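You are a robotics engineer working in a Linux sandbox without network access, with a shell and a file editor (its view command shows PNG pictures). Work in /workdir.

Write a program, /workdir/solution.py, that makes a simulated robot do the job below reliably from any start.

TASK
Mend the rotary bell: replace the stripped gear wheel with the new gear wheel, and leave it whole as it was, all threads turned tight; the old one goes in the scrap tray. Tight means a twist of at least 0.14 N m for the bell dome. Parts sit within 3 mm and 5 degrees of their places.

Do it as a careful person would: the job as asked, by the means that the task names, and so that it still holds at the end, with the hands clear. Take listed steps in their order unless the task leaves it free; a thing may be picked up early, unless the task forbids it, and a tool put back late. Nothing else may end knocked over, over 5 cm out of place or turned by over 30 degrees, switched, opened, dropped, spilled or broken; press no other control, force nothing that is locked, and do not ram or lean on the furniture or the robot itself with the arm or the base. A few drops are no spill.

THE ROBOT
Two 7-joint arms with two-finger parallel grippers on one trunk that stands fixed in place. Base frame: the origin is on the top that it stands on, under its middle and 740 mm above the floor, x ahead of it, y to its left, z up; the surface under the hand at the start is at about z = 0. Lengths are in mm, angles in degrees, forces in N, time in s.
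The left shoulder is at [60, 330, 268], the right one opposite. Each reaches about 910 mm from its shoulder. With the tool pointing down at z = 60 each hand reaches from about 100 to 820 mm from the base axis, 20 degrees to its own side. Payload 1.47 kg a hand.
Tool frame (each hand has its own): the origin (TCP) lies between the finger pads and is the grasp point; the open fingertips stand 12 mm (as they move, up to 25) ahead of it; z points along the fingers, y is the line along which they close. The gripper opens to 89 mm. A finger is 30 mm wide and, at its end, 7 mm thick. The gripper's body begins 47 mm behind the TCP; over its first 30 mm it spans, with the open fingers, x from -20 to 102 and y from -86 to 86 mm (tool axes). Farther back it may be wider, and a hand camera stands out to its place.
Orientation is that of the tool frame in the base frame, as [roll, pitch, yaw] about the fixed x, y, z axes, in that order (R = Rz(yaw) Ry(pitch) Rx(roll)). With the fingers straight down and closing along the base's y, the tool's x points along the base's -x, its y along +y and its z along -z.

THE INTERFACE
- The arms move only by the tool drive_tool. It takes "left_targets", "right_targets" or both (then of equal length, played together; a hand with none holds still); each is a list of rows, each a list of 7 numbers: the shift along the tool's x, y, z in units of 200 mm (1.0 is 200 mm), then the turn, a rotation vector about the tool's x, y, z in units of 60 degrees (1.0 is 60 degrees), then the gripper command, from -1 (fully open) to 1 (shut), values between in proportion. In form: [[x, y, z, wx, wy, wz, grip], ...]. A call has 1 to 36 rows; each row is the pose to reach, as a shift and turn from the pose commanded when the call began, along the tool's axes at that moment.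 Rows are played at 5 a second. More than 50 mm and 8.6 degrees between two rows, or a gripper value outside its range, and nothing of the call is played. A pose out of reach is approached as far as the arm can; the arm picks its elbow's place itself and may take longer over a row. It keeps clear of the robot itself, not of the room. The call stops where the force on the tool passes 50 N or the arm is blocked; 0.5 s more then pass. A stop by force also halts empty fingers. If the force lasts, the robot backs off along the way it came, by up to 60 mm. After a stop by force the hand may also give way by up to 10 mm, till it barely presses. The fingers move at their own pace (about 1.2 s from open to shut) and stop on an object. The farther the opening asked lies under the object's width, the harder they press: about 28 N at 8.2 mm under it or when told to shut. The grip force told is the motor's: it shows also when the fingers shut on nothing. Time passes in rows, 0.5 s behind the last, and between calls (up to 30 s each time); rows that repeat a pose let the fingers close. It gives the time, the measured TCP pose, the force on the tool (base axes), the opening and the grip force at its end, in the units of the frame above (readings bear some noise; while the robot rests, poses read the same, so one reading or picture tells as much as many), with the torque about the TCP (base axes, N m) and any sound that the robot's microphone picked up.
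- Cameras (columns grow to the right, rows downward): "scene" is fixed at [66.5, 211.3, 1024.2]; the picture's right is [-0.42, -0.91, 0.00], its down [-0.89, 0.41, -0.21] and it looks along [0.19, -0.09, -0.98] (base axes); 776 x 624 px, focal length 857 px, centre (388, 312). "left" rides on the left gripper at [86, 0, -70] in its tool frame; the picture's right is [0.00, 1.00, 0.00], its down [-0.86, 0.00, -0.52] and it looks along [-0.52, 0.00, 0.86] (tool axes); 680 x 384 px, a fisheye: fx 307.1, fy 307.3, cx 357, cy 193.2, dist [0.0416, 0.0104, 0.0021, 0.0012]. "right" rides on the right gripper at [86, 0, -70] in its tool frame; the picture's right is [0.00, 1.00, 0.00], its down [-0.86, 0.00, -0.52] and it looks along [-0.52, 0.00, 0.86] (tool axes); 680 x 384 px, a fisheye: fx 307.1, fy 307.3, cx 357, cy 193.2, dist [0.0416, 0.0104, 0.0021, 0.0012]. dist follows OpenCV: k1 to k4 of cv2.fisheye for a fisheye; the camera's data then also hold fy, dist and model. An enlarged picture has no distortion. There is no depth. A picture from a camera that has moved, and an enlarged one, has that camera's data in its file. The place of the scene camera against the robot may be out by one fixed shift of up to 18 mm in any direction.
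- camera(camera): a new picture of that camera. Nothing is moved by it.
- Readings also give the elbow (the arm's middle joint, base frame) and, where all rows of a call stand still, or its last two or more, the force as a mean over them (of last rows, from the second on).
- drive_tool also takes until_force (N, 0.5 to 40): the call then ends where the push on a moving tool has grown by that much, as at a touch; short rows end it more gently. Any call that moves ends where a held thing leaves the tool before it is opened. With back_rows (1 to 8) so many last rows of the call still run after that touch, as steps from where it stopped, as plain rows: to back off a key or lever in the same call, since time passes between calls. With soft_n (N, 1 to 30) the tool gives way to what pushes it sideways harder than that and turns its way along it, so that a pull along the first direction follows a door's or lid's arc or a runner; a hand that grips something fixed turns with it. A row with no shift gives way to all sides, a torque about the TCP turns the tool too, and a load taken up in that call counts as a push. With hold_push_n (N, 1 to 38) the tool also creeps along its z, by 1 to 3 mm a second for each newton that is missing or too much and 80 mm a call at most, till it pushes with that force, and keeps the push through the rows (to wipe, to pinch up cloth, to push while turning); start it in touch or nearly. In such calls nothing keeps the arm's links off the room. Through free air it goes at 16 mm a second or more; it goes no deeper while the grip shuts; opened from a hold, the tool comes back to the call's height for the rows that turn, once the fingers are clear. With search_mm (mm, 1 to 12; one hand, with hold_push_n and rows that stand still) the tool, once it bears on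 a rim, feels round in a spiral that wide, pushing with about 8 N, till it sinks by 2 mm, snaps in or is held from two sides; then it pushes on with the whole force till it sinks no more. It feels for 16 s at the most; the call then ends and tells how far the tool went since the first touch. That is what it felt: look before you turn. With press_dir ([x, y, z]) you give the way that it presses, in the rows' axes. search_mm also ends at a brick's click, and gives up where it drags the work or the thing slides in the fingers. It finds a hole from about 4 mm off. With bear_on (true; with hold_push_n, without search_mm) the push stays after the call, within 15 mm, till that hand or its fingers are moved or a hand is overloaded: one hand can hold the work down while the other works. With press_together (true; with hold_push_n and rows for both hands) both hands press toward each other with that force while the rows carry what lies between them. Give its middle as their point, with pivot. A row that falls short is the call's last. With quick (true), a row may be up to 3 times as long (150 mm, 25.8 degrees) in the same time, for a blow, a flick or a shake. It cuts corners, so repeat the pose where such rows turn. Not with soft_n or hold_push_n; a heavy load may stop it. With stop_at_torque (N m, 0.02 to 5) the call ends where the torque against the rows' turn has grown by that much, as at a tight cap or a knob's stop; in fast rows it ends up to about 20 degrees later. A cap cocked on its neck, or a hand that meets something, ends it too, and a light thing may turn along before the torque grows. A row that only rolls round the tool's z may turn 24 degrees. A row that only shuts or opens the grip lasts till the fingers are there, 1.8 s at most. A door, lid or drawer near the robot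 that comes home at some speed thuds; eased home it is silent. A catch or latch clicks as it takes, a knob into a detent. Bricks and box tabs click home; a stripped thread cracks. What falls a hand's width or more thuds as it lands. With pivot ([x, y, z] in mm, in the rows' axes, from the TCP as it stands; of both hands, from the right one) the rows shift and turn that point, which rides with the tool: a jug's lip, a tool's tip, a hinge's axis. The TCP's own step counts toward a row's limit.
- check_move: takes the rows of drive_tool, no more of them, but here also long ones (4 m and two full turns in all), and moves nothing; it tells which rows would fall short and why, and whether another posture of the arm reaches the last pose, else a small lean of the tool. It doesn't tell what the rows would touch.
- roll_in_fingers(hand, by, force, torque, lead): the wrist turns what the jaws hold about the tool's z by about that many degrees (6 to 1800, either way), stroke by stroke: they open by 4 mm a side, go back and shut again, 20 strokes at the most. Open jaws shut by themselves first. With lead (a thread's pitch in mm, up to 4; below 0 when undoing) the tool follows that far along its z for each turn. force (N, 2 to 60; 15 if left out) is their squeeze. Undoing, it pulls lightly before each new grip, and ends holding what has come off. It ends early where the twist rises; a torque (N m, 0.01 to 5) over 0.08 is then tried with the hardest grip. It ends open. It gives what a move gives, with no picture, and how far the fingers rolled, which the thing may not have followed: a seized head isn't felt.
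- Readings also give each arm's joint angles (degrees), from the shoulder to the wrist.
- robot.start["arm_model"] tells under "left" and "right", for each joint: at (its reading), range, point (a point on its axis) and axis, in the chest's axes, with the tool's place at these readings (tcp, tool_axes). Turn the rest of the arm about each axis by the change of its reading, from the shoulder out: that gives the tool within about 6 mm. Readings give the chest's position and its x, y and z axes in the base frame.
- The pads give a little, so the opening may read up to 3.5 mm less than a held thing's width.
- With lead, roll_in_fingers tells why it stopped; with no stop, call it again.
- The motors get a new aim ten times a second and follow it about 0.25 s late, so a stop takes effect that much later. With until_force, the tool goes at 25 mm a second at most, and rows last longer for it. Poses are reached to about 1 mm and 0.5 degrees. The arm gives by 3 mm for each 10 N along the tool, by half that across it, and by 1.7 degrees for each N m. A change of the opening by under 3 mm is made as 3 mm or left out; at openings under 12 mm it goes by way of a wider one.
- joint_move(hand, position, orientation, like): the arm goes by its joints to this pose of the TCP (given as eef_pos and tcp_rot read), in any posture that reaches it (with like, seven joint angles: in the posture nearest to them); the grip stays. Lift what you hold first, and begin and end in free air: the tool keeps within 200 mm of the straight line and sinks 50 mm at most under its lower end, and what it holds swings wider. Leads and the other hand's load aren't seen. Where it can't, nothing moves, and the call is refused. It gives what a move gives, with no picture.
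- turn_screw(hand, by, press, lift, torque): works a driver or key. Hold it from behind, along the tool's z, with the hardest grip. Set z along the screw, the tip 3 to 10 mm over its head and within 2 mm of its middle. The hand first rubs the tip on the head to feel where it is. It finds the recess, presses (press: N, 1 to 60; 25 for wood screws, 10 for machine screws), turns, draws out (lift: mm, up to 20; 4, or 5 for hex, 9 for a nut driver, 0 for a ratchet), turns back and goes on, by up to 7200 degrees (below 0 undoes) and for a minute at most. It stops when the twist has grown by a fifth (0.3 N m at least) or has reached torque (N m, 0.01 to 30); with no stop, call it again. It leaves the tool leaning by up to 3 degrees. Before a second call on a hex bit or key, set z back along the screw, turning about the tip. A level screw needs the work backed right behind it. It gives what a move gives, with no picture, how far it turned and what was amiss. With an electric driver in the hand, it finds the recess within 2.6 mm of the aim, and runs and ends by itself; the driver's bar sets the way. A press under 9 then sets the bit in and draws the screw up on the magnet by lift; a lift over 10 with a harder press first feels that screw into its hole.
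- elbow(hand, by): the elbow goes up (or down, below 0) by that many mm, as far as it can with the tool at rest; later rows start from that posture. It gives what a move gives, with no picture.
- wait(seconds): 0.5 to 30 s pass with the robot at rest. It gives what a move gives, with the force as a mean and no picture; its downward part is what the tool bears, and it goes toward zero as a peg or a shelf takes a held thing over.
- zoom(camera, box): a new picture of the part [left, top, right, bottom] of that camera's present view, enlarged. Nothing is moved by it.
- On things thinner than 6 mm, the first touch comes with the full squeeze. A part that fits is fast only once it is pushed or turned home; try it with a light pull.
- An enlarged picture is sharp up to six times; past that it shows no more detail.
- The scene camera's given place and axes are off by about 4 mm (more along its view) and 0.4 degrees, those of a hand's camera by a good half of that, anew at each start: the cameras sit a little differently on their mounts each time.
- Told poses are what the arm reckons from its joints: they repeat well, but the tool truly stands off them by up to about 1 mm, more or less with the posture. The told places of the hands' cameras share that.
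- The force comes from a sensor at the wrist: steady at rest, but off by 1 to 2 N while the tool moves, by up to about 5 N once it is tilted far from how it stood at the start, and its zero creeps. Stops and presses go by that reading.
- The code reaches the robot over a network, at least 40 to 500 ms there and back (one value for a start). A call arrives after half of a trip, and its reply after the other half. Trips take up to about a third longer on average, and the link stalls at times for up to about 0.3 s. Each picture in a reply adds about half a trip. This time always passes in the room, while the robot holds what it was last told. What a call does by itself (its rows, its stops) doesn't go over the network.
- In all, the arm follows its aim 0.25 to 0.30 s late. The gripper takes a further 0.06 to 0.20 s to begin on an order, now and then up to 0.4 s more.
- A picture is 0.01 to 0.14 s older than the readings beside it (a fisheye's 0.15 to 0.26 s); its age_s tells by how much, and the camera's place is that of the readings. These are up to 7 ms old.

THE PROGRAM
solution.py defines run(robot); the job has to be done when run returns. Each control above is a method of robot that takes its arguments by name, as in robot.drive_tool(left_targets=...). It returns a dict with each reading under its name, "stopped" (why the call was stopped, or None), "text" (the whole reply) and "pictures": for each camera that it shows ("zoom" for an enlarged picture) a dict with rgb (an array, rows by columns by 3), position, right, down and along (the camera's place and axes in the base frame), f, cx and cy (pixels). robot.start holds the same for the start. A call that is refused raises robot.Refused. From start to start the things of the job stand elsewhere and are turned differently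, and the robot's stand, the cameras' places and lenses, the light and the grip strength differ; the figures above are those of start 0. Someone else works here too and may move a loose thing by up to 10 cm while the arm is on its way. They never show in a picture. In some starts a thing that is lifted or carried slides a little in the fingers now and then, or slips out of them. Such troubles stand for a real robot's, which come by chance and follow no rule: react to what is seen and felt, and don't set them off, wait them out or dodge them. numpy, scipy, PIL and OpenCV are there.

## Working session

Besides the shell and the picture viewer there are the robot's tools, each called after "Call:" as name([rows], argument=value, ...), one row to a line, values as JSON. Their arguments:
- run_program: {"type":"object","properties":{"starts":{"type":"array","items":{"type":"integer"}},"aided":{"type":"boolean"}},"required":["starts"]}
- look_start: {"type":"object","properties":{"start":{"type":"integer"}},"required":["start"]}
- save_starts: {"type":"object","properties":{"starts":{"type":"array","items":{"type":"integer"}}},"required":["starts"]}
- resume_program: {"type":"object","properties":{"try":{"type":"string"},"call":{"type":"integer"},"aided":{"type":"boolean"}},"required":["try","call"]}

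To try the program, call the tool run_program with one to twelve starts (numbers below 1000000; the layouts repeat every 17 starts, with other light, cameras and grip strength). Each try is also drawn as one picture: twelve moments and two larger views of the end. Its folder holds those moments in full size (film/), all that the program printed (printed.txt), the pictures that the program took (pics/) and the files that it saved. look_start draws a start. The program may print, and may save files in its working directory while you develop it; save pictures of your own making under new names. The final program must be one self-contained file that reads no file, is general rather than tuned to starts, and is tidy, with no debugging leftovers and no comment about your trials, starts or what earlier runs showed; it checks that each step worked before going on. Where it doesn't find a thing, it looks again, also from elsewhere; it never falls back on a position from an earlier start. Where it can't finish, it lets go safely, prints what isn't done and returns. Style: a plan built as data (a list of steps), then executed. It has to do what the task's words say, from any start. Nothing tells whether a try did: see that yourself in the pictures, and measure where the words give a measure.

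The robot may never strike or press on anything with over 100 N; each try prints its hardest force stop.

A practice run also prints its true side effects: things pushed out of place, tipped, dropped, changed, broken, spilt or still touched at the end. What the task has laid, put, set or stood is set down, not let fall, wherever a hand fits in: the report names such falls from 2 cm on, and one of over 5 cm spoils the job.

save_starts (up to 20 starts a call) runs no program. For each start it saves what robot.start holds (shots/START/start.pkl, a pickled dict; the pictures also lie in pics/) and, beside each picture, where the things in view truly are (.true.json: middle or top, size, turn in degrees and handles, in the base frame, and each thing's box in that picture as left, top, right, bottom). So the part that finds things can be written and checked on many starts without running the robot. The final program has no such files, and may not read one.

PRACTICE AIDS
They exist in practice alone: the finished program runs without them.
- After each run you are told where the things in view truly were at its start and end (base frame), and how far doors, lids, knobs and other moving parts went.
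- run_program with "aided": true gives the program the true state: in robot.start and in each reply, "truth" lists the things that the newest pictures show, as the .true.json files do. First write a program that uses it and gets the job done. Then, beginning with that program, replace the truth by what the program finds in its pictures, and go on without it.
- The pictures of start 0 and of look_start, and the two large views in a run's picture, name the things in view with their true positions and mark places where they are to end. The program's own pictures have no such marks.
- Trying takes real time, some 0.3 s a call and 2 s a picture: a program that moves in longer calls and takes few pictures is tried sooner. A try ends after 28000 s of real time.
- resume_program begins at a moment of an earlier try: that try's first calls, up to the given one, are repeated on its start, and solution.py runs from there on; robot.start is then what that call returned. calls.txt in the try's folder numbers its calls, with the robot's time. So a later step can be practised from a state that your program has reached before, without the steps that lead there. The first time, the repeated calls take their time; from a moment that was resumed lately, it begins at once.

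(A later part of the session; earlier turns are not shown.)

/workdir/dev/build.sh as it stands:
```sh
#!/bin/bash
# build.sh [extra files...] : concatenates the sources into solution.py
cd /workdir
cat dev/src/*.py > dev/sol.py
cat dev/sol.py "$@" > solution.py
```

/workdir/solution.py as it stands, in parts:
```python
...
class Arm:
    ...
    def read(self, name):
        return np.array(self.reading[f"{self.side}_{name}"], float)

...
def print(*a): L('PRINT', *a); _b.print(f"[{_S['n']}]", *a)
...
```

```bash
cd /workdir && sed -n 1,270p dev/src/h_actions.py
```

```text
# ------------------------------------------------------ finding and measuring

def clear_idle_arm(shop):
    """Takes the right hand up and out to its own side."""
    idle = Arm(shop.robot, "right")
    idle.move(idle.aim.at_height(max(idle.aim.p[2], 340)))
    idle.move(Pose([260, -500, 340], idle.aim.R))


def survey(shop):
    """Finds the bell, the board, the tray and the new gear wheel, and maps the bare table."""
    arm = shop.arm
    arm.move(arm.aim.at_height(max(arm.aim.p[2], SURVEY_HEIGHT)))
    arm.move(Pose([320, 330, SURVEY_HEIGHT], arm.aim.R))
    wanted = {DOME: THREAD, NEW_GEAR: TABLE}
    for count, view in enumerate(shop.stations(), 1):
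        shop.note_surface(view)
        for part, seat in wanted.items():
            for point in shop.spots(part, view, seat.height)[:3]:
                pose = part not in shop.places and shop.sight(part, upright(point), 12, depth=18 * (part is DOME))
                if pose:
                    shop.places[part], shop.seats[part] = pose, seat
        if count >= len(LOOKOUTS) and shop.board and shop.tray and len(shop.places) == len(wanted):
            break
    else:
        raise Mishap("the bell, the board, the tray and the new gear wheel are not all in sight")
    shop.bell = min((shop.places[DOME].at_height(0).spun(yaw) for yaw in range(0, 180, 10)),
                    key=lambda stand: shop.free[map_box(stand, *STAND_SIZE)].mean())


def measure_dome(shop):
    """Looks at the dome from three sides, which also tells how the camera sits on the hand."""
    views = []
    for yaw in (90, 180, 270):
        shop.travel(shop.bell.p, yaw, 150)
        views.append(shop.close_view(shop.bell.p + [0, 0, 74], 48))
    fit = calibrate(views, dome_outline, shop.bell.raised(THREAD.height))
    if fit.score < GOOD_FIT - 0.05:
        raise Mishap("the dome's outline is not clear")
    shop.correction = shop.correction @ fit.camera_change
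    shop.places[DOME], shop.bell = fit.pose, fit.pose.at_height(0)


def sight_striker(shop):
    """The striker's pose on the post, however it is turned."""
    striker = shop.sight(STRIKER, shop.home(POST_FOOT), 2, any_yaw=True)
    if not striker:
        raise Mishap("the striker is not seen in the bell")
    return striker


def measure_works(shop):
    """Measures the opened bell, and the camera's place on the hand more finely."""
    shop.arm.grip(60)
    views = []
    for yaw, height in ((90, 200), (180, 135), (270, 135), (90, 135)):
        shop.travel(shop.bell.p, yaw, height)
        views.append(shop.close_view(shop.bell.p + [0, 0, 68], 36))
    first = match(views[-1], base_and_collar_outline, [shop.bell.spun(spin) for spin in range(0, 360, 3)],
                  (2, 2, 0), (2, 2, 0, 0, 0, 5))
    fit = refine(views, base_and_collar_outline, first.pose, (2, 2, 0, 0, 0, 2),
                 camera_spread=(1, 1, 1.5, 0.25, 0.25, 0.25), reaches=(1.5, 1, 0.7, 0.5, 0.35, 0.25))
    if fit.score < GOOD_FIT - 0.1:
        raise Mishap("the opened bell's outline is not clear")
    shop.correction, shop.bell = shop.correction @ fit.camera_change, fit.pose
    shop.work_yaw = (shop.bell.yaw + 180 - 20) % 180 + 20
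    shop.places[COLLAR], shop.seats[COLLAR] = shop.home(POST_GROOVE), POST_GROOVE
    shop.places[STRIKER], shop.seats[STRIKER] = sight_striker(shop), POST_FOOT


def measure_pin(shop):
    """The stripped gear wheel shows where its pin stands and how the teeth lie."""
    shop.arm.grip(40)
    expected = shop.home(PIN)
    shop.travel(expected.p, shop.work_yaw, 125)
    bell, gear = shop.sight_bell(), shop.sight(OLD_GEAR, expected, 4)
    if not gear:
        raise Mishap("the stripped gear wheel is not seen in the bell")
    shop.places[OLD_GEAR], shop.seats[OLD_GEAR] = gear, PIN
    shop.homes[PIN] = (bell.inverse() @ gear).at_height(PIN.height)


def find_board(shop):
    """Measures the board where it was seen, or else wherever a wide view shows it."""
    sightings = (shop.note_surface(view)[0] for view in shop.stations(shop.board.p))
    for board in chain([shop.board], filter(None, sightings)):
        shop.travel(board.p + 15 * heading(shop.work_yaw), shop.work_yaw)
        if shop.sight_board(board.p, 88, 9):
            return
    raise Mishap("the board is nowhere to be seen")


def find_tray(shop):
    shop.travel([np.clip(shop.tray.p[0], 220, 340), shop.tray.p[1] + 10], USUAL_YAW, 190)
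    if not any(shop.note_surface(view)[1] for view in chain([shop.wide_view()], shop.stations(shop.tray.p))):
        raise Mishap("the scrap tray is nowhere to be seen")


def locate(shop, part, yaw):
    """Looks at a part where it was left, from above and from close by; searches for it if it is not there."""
    seat = shop.seats[part]
    pose = None if seat is ASTRAY else shop.places[part]
    if pose:
        shop.travel(pose.p, yaw)
    if pose and seat.on != "bell":
        pose = shop.sight(part, pose, 12)
    if pose:
        shop.arm.move(hand_pose(pose.p + [0, 0, part.height + 55], yaw), step=25, settle=2)
        pose = shop.sight(part, pose, 4)
    if pose:
        shop.places[part] = pose
    else:
        shop.search(part)


# --------------------------------------------------------------- taking parts

def grasp_yaw(shop, part):
    pose, seat = shop.places[part], shop.seats[part]
    if seat.on in ("bell", "board"):
        return shop.work_yaw + (wrap(pose.yaw - shop.work_yaw, 180) if part is STRIKER else 0)
    if seat is ASTRAY:
        return shop.work_yaw
    shop.look_round(pose.p)
    return shop.best_yaw(part, pose)


def close_fingers(shop, part, narrowest, widest):
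    arm = shop.arm
    zero = arm.force
    arm.grip(max(narrowest - 7, 0))
    if not narrowest < arm.opening < widest or np.linalg.norm(arm.force - zero) > 9:
        raise Mishap(f"the fingers did not close on the {part.name}")
    shop.held, shop.tried, arm.held_width = part, [], arm.opening
    shop.grasp = arm.pose.inverse() @ shop.places[part]


def unscrew_dome(shop, grasp):
    """Undoes the dome under a light pull, so that it rises as soon as its thread ends."""
    arm = shop.arm
    for _ in range(8):
        arm.swing(STROKE_START)
        arm.move(hand_pose(grasp, STROKE_START), step=3)
        zero = arm.force
        arm.grip(DOME.width - 10)
        arm.screw(grasp, STROKE, THREAD_PITCH, 15, rise=2.2)
        grasp = grasp + [0, 0, THREAD_PITCH * STROKE / 360]
        if (arm.force - zero)[2] > -1.8:
            arm.drive(arm.aim.raised(6), step=1.5, until_force=4)
            if arm.pose.p[2] > grasp[2] + 6:
                return
        arm.drive(hand_pose(arm.pose.p, arm.yaw), step=3, loaded=True)
        arm.grip(DOME.width + DOME.spare)
    raise Mishap("the dome does not come off its thread")


def take_standing(shop, part, yaw):
    """Takes an upright part from above and lifts it off whatever it stands on."""
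    arm, pose, seat = shop.arm, shop.places[part], shop.seats[part]
    screwed = part is DOME and distance(pose.p, shop.bell.p) < 3
    grasp = hand_pose(pose.p + [0, 0, part.grip_height + 0.5 * screwed], yaw)
    if seat is ASTRAY:
        grips = shop.upright_grips(part, pose, [0] if part is DOME else np.linspace(-1, 1, 5) * (15 - part.inset))
        grasp = reach_in(shop, part, grips, part.width + part.spare).tool
    else:
        arm.move(grasp.raised(6), step=8, until_force=5)
        arm.move(grasp, step=3, until_force=4)
        arm.centre_on(grasp)
    if screwed:
        unscrew_dome(shop, grasp.p)
    close_fingers(shop, part, part.width - 3, part.width + 2)
    if screwed:
        shop.grasp = grasp.inverse() @ pose
    arm.move(arm.aim.raised(seat.lead + 8), step=3)


def reach_in(shop, part, grips, opening):
    """Chooses one of these grips, goes over it and down as far as the fingers get, and gives the choice."""
    shop.look_round(shop.places[part].p)
    arm, grip = shop.arm, shop.roomiest(part, grips, opening)
    arm.grip(opening)
    shop.travel(grip.tool.p, grip.yaw)
    arm.move(grip.tool.at_height(CRUISE))
    arm.move(grip.tool.raised(10), step=10, until_force=5)
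    arm.drive(grip.tool, step=1.5, until_force=4)
    if not arm.stopped:
        arm.centre_on(grip.tool)
    return grip


def righting_moves(part, pose, floor):
    """The ways to handle a fallen part: a cost, the hand's yaw, its lean to take it and its lean to lay it down.

    A way with no lean only fetches the part to where there is room to turn it.
    """
    facing = bearing(-pose.R[:, 2])
    if part is STRIKER:
        facing += wrap(pose.yaw + 90 - facing, 180)
    fetches = [(1 + abs(wrap(angle, 180)) / 45 + abs(wrap(angle, 90)) / 15, facing + angle, 0, 0)
               for angle in range(0, 360, 5)]
    if pose.tilt > UPSIDE_DOWN:
        return fetches + [(0, yaw, STEEPEST_LEAN, BACKWARD_LEAN) for yaw in YAWS if part is not STRIKER]
    if part is STRIKER and pose.tilt > STEEPEST_LEAN + 20:      # it would topple again: first rest it on its pinion
        return fetches + [(0, facing, 0, pose.tilt - STEEPEST_LEAN - 6)]
    height = pose.apply([0, 0, part.waist])[2] - floor
    steepest_dip = math.degrees(math.asin(np.clip((height + 0.7 - part.inset) / 26, 0, 0.35)))
    dip = np.clip(pose.tilt - STEEPEST_LEAN, 0, steepest_dip)
    return fetches + [(0, facing, -dip, min(STEEPEST_LEAN, pose.tilt - dip)),
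                      (0.5, facing, 0, min(STEEPEST_LEAN, pose.tilt))]


def tip_striker(shop):
    """Tips the upside-down striker onto its side: one fingertip leads its pinion over in an arc."""
    arm, pose, opening = shop.arm, shop.places[STRIKER], 24
    across, heights = [-9, -4.3, 1, 6.6, 13.3, 18, 21, 23.5], [14, 14, 16, 16.7, 16, 14, 11.5, 9.5]
    paths = {}
    for yaw, side in product((pose.yaw % 180, pose.yaw % 180 + 180), (-90, 90)):
        tool = hand_pose([*pose.p[:2], fingertip_lead(opening)], yaw)
        path = [tool.shifted((step + opening / 2) * heading(yaw + side)).raised(np.interp(step, across, heights))
                for step in np.linspace(across[0], across[-1], 30)]
        paths[Grip(shop.room(STRIKER).crowding(path[-1], opening), yaw, path[0])] = path
    path = paths[reach_in(shop, STRIKER, paths, opening)]
    arm.follow(path, until_force=5)
    shop.places[STRIKER] = pose.shifted((path[-1].p - path[0].p) / 2)


def take_fallen(shop, part, as_it_lies):
    """Takes a fallen part by its waist, and gives the lean at which to lay it down."""
    arm, pose = shop.arm, shop.places[part]
    waist, opening = pose.apply([0, 0, part.waist]), 2 * part.radius + 12
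    floor = min(shop.floor(waist), waist[2] - 3)
    grips = [Grip(cost, yaw % 360, corner_pose(part, waist, yaw, take_lean, floor, corner), lay_lean)
             for cost, yaw, take_lean, lay_lean in righting_moves(part, pose, floor) if not (as_it_lies and take_lean)
             for corner in ([1] if lay_lean else [1, -1])]
    grip = reach_in(shop, part, grips, opening)
    close_fingers(shop, part, part.width / 4, opening - 4)
    arm.move(arm.aim.shifted(28 * (pose.R[:, 2] if pose.tilt < 68 else np.array([0, 0, 1]))), step=3)
    return grip.lay_lean


def pick_up(shop, part, as_it_lies=False):
    """Finds the part, stands it on its foot again if it has fallen over, and takes it."""
    for _ in range(8):
        shop.arm.grip(part.width + part.spare)
        yaw = grasp_yaw(shop, part)
        locate(shop, part, yaw)
        pose = shop.places[part]
        if pose.tilt < STANDING:
            take_standing(shop, part, grasp_yaw(shop, part) if part is STRIKER else yaw)
            return
        if part is STRIKER and pose.tilt > UPSIDE_DOWN and clearance(shop.relief() > 0)[map_cell(pose.p)] > 45:
            tip_striker(shop)
        else:
            lean = take_fallen(shop, part, as_it_lies)
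            if as_it_lies:
                return
            shop.rise()
            lay_down(shop, ASTRAY, *shop.free_spot(part, lean or STEEPEST_LEAN), lean)
        shop.rise()
    raise Mishap(f"the {part.name} does not stand up")


# -------------------------------------------------------------- placing parts

def open_fingers(shop, seat, place):
    """Lets go of the held part, which is then at this place."""
    part, shop.held = shop.held, None
    shop.places[part], shop.seats[part] = place, seat
    shop.arm.grip(min(shop.arm.opening + part.spare + 0.5, 89))
    shop.arm.move(shop.arm.aim.raised(12), step=4)
```

```bash
cd /workdir && sed -n 271,520p dev/src/h_actions.py; cat dev/src/i_plan.py
```

```text
def lay_down(shop, seat, point, yaw, lean=0.0):
    """Lowers the held part over this point till it touches, and lets go.

    A dome that comes down on edge is first dragged on its rim, so that it turns over between the pads.
    """
    arm, part = shop.arm, shop.held
    sunk = hand_pose(point, yaw, lean) @ Pose(-shop.grasp.apply([0, 0, part.waist]))
    landing = sunk.raised(part.sag((sunk @ shop.grasp).tilt))
    shop.travel(sunk.p, yaw)
    arm.move(sunk.at_height(CRUISE))
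    arm.move(landing.raised(12), step=12, until_force=6)
    for _ in range(3):
        arm.drive(sunk, step=1.3, until_force=3)
        if arm.pose.p[2] < landing.p[2] + 5:
            break
    held = arm.pose @ shop.grasp
    if part is DOME and 60 < held.tilt < 120:
        arm.drag(36 * heading(bearing(-held.R[:, 2])), 18)
    open_fingers(shop, seat, (arm.pose @ shop.grasp).at_height(point[2]))


def set_aside(shop, part):
    """Puts the part on a free place of the table."""
    pick_up(shop, part)
    shop.rise()
    lay_down(shop, TABLE, *shop.free_spot(part))
    locate(shop, part, shop.work_yaw)


def scrap(shop, part):
    """Sets the part down in the middle of the tray and looks whether it lies there."""
    pick_up(shop, part, as_it_lies=True)
    find_tray(shop)
    middle = shop.tray.at_height(TRAY.height)
    yaw = shop.best_yaw(part, middle)
    lay_down(shop, TRAY, middle.p, yaw)
    locate(shop, part, yaw)
    find_tray(shop)
    waist = (shop.tray.inverse() @ shop.places[part]).apply([0, 0, part.waist])
    if (np.abs(waist) > [TRAY_SIZE[0] / 2 - 4, TRAY_SIZE[1] / 2 - 4, 22]).any():
        raise Mishap(f"the {part.name} is not seen in the scrap tray")


def find_seat(shop, part, seat):
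    """Brings the held part over its seat and gives the pose that it is to have there."""
    arm, yaw = shop.arm, shop.work_yaw
    if seat.on == "board":
        find_board(shop)
        peg = upright([PEGS[seat.name][0], 0, seat.height])
        target = shop.board @ peg
        arm.move(hand_pose([*target.p[:2], CRUISE], yaw))
        arm.move(hand_pose(target.p + [0, 0, part.grip_height + seat.lead + 35], yaw), step=25, settle=2)
        if not shop.sight_board(target.p, 36, 3):
            raise Mishap("the board is not where it was seen")
        target = shop.board @ peg
    else:
        target = shop.home(seat)
        shop.travel(target.p, STROKE_END if seat is THREAD else yaw)
        if seat is not THREAD:
            target = shop.sight_bell() @ shop.homes[seat]
    shop.sight_in_hand()
    carried = (hand_pose(target.p, arm.yaw) @ shop.grasp).yaw
    keeps_yaw = seat.on == "bell" and part.period
    return upright(target.p, carried + (wrap(target.yaw - carried, part.period) if keeps_yaw else 0))


def lower(shop, seat, target):
    """Lowers the held part onto its post, pin or peg; tells whether it got home."""
    arm = shop.arm
    home = target @ shop.grasp.inverse()
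    arm.move(home.raised(seat.lead + 10), step=12, until_force=6)
    for gap in (6, 3.5, 1.8):
        arm.move(home.raised(seat.lead + gap), step=3)
    arm.centre_on(home.raised(seat.lead + 1.8))
    for _ in range(5):
        arm.drive(home.raised(-2.5), step=1.3, until_force=3)
        left = arm.pose.p[2] - home.p[2]
        if left < seat.play:
            break
        arm.press(arm.pose.p[2] - 1.5, 3)
        if arm.pose.p[2] - home.p[2] > left - 0.7:
            if left < seat.lead - 4:
                break
            arm.feel_for_hole()
            if arm.pose.p[2] - home.p[2] > left - 0.7:
                break
        home = Pose([*arm.pose.p[:2], home.p[2]], home.R)
    return arm.pose.p[2] - home.p[2] < seat.play


def start_thread(shop, target):
    """Turns the held dome onto the thread and tries it with a light pull."""
    arm = shop.arm
    zero = arm.force
    arm.screw(target.p, -STROKE, THREAD_PITCH, 8, rise=-1.0, stop_at_torque=0.12)
    rest = arm.aim
    arm.drive(rest.raised(3.5), step=0.6, settle=2, loaded=True)
    holds = (arm.force - zero)[2] < -2.5
    arm.drive(rest.raised(1.0), step=0.6, loaded=True)
    return holds


def check_seated(shop, part, target, play):
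    """Looks whether the part sits at this place; if not, it counts as gone astray."""
    seat, seen = shop.seats[part], shop.sight_on_seat(part, target)
    if not seen or seen.p[2] - target.p[2] > play or distance(seen.p, target.p) > 3:
        shop.seats[part] = ASTRAY
        raise Mishap(f"the {part.name} is not seen on the {seat.name}")
    shop.places[part] = upright(seen.p, seen.yaw)


def put_on(shop, part, seat):
    """Takes the part, puts it on its seat, lets go and looks whether it sits there."""
    arm = shop.arm
    if shop.seats[part] is seat:
        return
    pick_up(shop, part)
    target = find_seat(shop, part, seat)
    offsets = [reach * heading(arm.yaw + angle) for reach in (1.0, 2.0) for angle in (0, 180, 90, 270)]
    for offset in [np.zeros(3), *offsets]:
        if lower(shop, seat, target.shifted(offset)):
            break
        arm.move(arm.aim.raised(max(4, target.p[2] + seat.lead + 10 - (arm.aim @ shop.grasp).p[2])), step=3)
        shop.sight_in_hand()
    else:
        raise Mishap(f"the {part.name} does not go onto the {seat.name}")
    target = Pose([*(arm.pose @ shop.grasp).p[:2], target.p[2]], target.R)
    if seat is THREAD and not start_thread(shop, target):
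        raise Mishap("the dome's thread did not take")
    open_fingers(shop, seat, target)
    arm.move(hand_pose(target.p + [0, 0, part.height + 55], arm.yaw), step=15, settle=2)
    check_seated(shop, part, target, seat.play + 0.5)


# ------------------------------------------------------------------ fastening

def snap_collar(shop):
    """Presses the collar home with the fingertips on either side of the post."""
    arm = shop.arm
    put_on(shop, COLLAR, POST_GROOVE)
    home = shop.home(POST_GROOVE)
    touch = hand_pose(home.p + [0, 0, COLLAR.height + fingertip_lead(7)], shop.work_yaw)
    arm.grip(16)
    shop.travel(home.p, shop.work_yaw, touch.p[2] + 20)
    arm.move(touch.raised(5), step=4, until_force=4)
    arm.centre_on(touch.raised(5))
    arm.grip(7.3)
    if arm.read("grasp_force") > 5:
        raise Mishap("the fingers caught the post")
    arm.drive(touch.raised(-1), step=1, until_force=3)
    snapped = arm.press(touch.p[2] - 2.5, 34)
    arm.grip(20)
    arm.move(touch.raised(25), step=5, settle=2)
    check_seated(shop, COLLAR, home, POST_GROOVE.play + 0.5)
    if shop.places[COLLAR].p[2] - home.p[2] > (1.3 if snapped else 0.5):
        raise Mishap("the collar has not snapped into its groove")


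def review_works(shop):
    """Looks whether the works are whole, and turns the striker back if something has knocked it round."""
    arm, home = shop.arm, shop.home(POST_FOOT)
    arm.grip(STRIKER.width + STRIKER.spare)
    shop.travel(home.p, shop.work_yaw, 130)
    shop.places[STRIKER] = sight_striker(shop)
    askew = wrap(shop.places[STRIKER].yaw - home.yaw, 180)
    if abs(askew) > 3:
        grasp = hand_pose(home.p + [0, 0, STRIKER.grip_height], shop.work_yaw + askew)
        shop.travel(home.p, shop.work_yaw + askew, 130)
        arm.move(grasp, step=3, until_force=4)
        arm.centre_on(grasp)
        arm.grip(STRIKER.width - 8)
        arm.screw(home.p, -askew, 0, 4, stop_at_torque=0.12)
        arm.grip(STRIKER.width + STRIKER.spare)
        arm.move(arm.aim.at_height(130), step=6, settle=2)
    for part, seat in ((STRIKER, POST_FOOT), (COLLAR, POST_GROOVE)):
        check_seated(shop, part, shop.home(seat), 1.8)


def close_bell(shop):
    """Starts the dome on its thread once the works are seen to be in order."""
    if shop.seats[DOME] is ASTRAY:
        set_aside(shop, DOME)
    if shop.seats[DOME] is not THREAD:
        review_works(shop)
        put_on(shop, DOME, THREAD)


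def tighten_dome(shop):
    """Screws the dome down, then takes it again and feels that it bears the twist."""
    arm = shop.arm
    close_bell(shop)
    grasp = hand_pose([*shop.bell.p[:2], shop.places[DOME].p[2] + DOME.grip_height + 0.3], 200)
    arm.grip(DOME.width + DOME.spare)
    shop.travel(grasp.p, 200)
    arm.move(grasp.raised(8), step=10, until_force=5)
    arm.move(grasp, step=3, until_force=4)
    arm.centre_on(grasp)
    for _ in range(3):
        arm.roll(by=1800, force=30, lead=THREAD_PITCH, torque=TIGHT)
        if "twist" in arm.stopped:
            break
    home = shop.home(THREAD)
    grasp = hand_pose(home.p + [0, 0, DOME.grip_height + 0.3], arm.yaw)
    arm.move(grasp, step=2)
    arm.centre_on(grasp)
    zero = arm.read("ft_torque")[2]
    arm.grip(DOME.width - 10)
    for _ in range(12):
        twist = arm.read("ft_torque")[2] - zero
        if twist > TIGHT - 0.02:
            break
        arm.drive(arm.aim.spun(-0.6), settle=2, loaded=True)
    arm.grip(DOME.width + DOME.spare)
    arm.move(grasp.raised(60), step=10, settle=2)
    check_seated(shop, DOME, home, 1.5)
    if twist < TIGHT - 0.02:
        raise Mishap("the dome is not tight")


def stand_clear(shop):
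    shop.travel(shop.bell.p, shop.arm.yaw, 250)


def let_go(shop):
    """Leaves the hand empty and over everything; a part that it still holds is laid on the table."""
    arm, part = shop.arm, shop.held
    arm.grip(arm.jaw)
    if part and arm.holds and arm.aim.p[2] < CRUISE - 5:
        arm.drive(arm.aim.raised(POST_FOOT.lead + 4), step=3, until_force=8)
    stuck = bool(arm.stopped)
    for _ in range(3):
        if shop.held and arm.holds and not stuck:
            with suppress(Mishap):
                shop.rise()
                lay_down(shop, ASTRAY, *shop.free_spot(part))
    if shop.held:
        open_fingers(shop, ASTRAY, arm.pose @ shop.grasp)
    elif arm.holds:
        arm.grip(min(arm.opening + 12, 89))
    shop.rise()


# ----------------------------------------------------------------------- plan

@dataclass(frozen=True)
class Step:
    words: str
    action: Callable
    arguments: tuple = ()
    needed: bool = True     # whether the later steps depend on it


PLAN = [
    Step("take the right hand out of the way", clear_idle_arm),
    Step("find the things", survey),
    Step("measure the bell", measure_dome),
    Step("unscrew the dome and set it aside", set_aside, (DOME,)),
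    Step("measure the opened bell", measure_works),
    Step("put the collar on its peg", put_on, (COLLAR, MIDDLE_PEG)),
    Step("put the striker on its peg", put_on, (STRIKER, TALL_PEG)),
    Step("measure the gear's pin", measure_pin),
    Step("put the stripped gear wheel in the scrap tray", scrap, (OLD_GEAR,), needed=False),
    Step("fit the new gear wheel", put_on, (NEW_GEAR, PIN)),
    Step("put the striker back", put_on, (STRIKER, POST_FOOT)),
    Step("put the collar back", put_on, (COLLAR, POST_GROOVE)),
    Step("snap the collar home", snap_collar),
    Step("start the dome on its thread", close_bell),
    Step("turn the dome tight", tighten_dome),
    Step("take the hand clear", stand_clear),
]


def attempt(shop, step):
    """Carries out one step of the plan, letting go and trying again after a mishap; tells whether it was done."""
    troubles = (Mishap, shop.robot.Refused, np.linalg.LinAlgError)
    for _ in range(TRIES):
        try:
            step.action(shop, *step.arguments)
            return True
        except troubles as trouble:
            print(f"{step.words}: {trouble}")
        with suppress(*troubles):
            let_go(shop)
    return False


def run(robot):
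    shop, undone = Workshop(robot), []
    for step in PLAN:
        if any(earlier.needed for earlier in undone) or not attempt(shop, step):
            undone.append(step)
    print("Not done: " + "; ".join(step.words for step in undone) if undone else "The bell is mended.")
```

```bash
cd /workdir && dev/build.sh && python3 - <<'E'
import ast,collections
src=open('solution.py').read()
t=ast.parse(src)
defs=set()
for n in t.body:
    if isinstance(n,(ast.Import,ast.ImportFrom)):
        for a in n.names: defs.add((a.asname or a.name).split('.')[0])
    elif isinstance(n,(ast.FunctionDef,ast.ClassDef)): defs.add(n.name)
    elif isinstance(n,ast.Assign):
        for x in ast.walk(n.targets[0]):
            if isinstance(x,ast.Name): defs.add(x.id)
used=collections.Counter(x.id for x in ast.walk(t) if isinstance(x,ast.Name) and isinstance(x.ctx,ast.Load))
print('unused top',[d for d in defs if not used[d]])
attrs=collections.Counter(x.attr for x in ast.walk(t) if isinstance(x,ast.Attribute) and isinstance(x.ctx,ast.Load))
for c in t.body:
    if isinstance(c,ast.ClassDef):
        for m in c.body:
            if isinstance(m,ast.FunctionDef) and not attrs[m.name] and not m.name.startswith('__'): print('unused method',c.name,m.name)
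            if isinstance(m,ast.AnnAssign) and not attrs[m.target.id]: print('unused field',c.name,m.target.id)
stored={x.attr for x in ast.walk(t) if isinstance(x,ast.Attribute) and isinstance(x.ctx,ast.Store)}
print('stored never read',[a for a in stored if not attrs[a]])
for f in ast.walk(t):
    if isinstance(f,ast.FunctionDef):
        st={x.id for x in ast.walk(f) if isinstance(x,ast.Name) and isinstance(x.ctx,ast.Store)}|{a.arg for a in f.args.args}
        ld={x.id for x in ast.walk(f) if isinstance(x,ast.Name) and isinstance(x.ctx,ast.Load)}
        u=st-ld-{'_','self'}
        if u: print('unused local',f.name,u)
print(max(len(l) for l in src.splitlines()), len(src.splitlines()))
import builtins
allst={x.id for x in ast.walk(t) if isinstance(x,ast.Name) and isinstance(x.ctx,ast.Store)}|{a.arg for f in ast.walk(t) if isinstance(f,(ast.FunctionDef,ast.Lambda)) for a in f.args.args+([f.args.vararg] if f.args.vararg else [])+([f.args.kwarg] if f.args.kwarg else [])+f.args.kwonlyargs}|{f.name for f in ast.walk(t) if isinstance(f,ast.FunctionDef)}|defs|{h.name for h in ast.walk(t) if isinstance(h,ast.ExceptHandler)}
print('undefined',[u for u in used if u not in allst and not hasattr(builtins,u)])
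E
grep -n "open(\|truth\|print(" solution.py; md5sum solution.py; cp solution.py dev/old/final_v7.py
```

```text
unused top ['run']
stored never read []
unused local base_outline {'eye'}
119 1755
undefined []
1744:            print(f"{step.words}: {trouble}")
1755:    print("Not done: " + "; ".join(step.words for step in undone) if undone else "The bell is mended.")
ed792bc9d8f3d32f0f9dd7a4fe74d30d  solution.py
```

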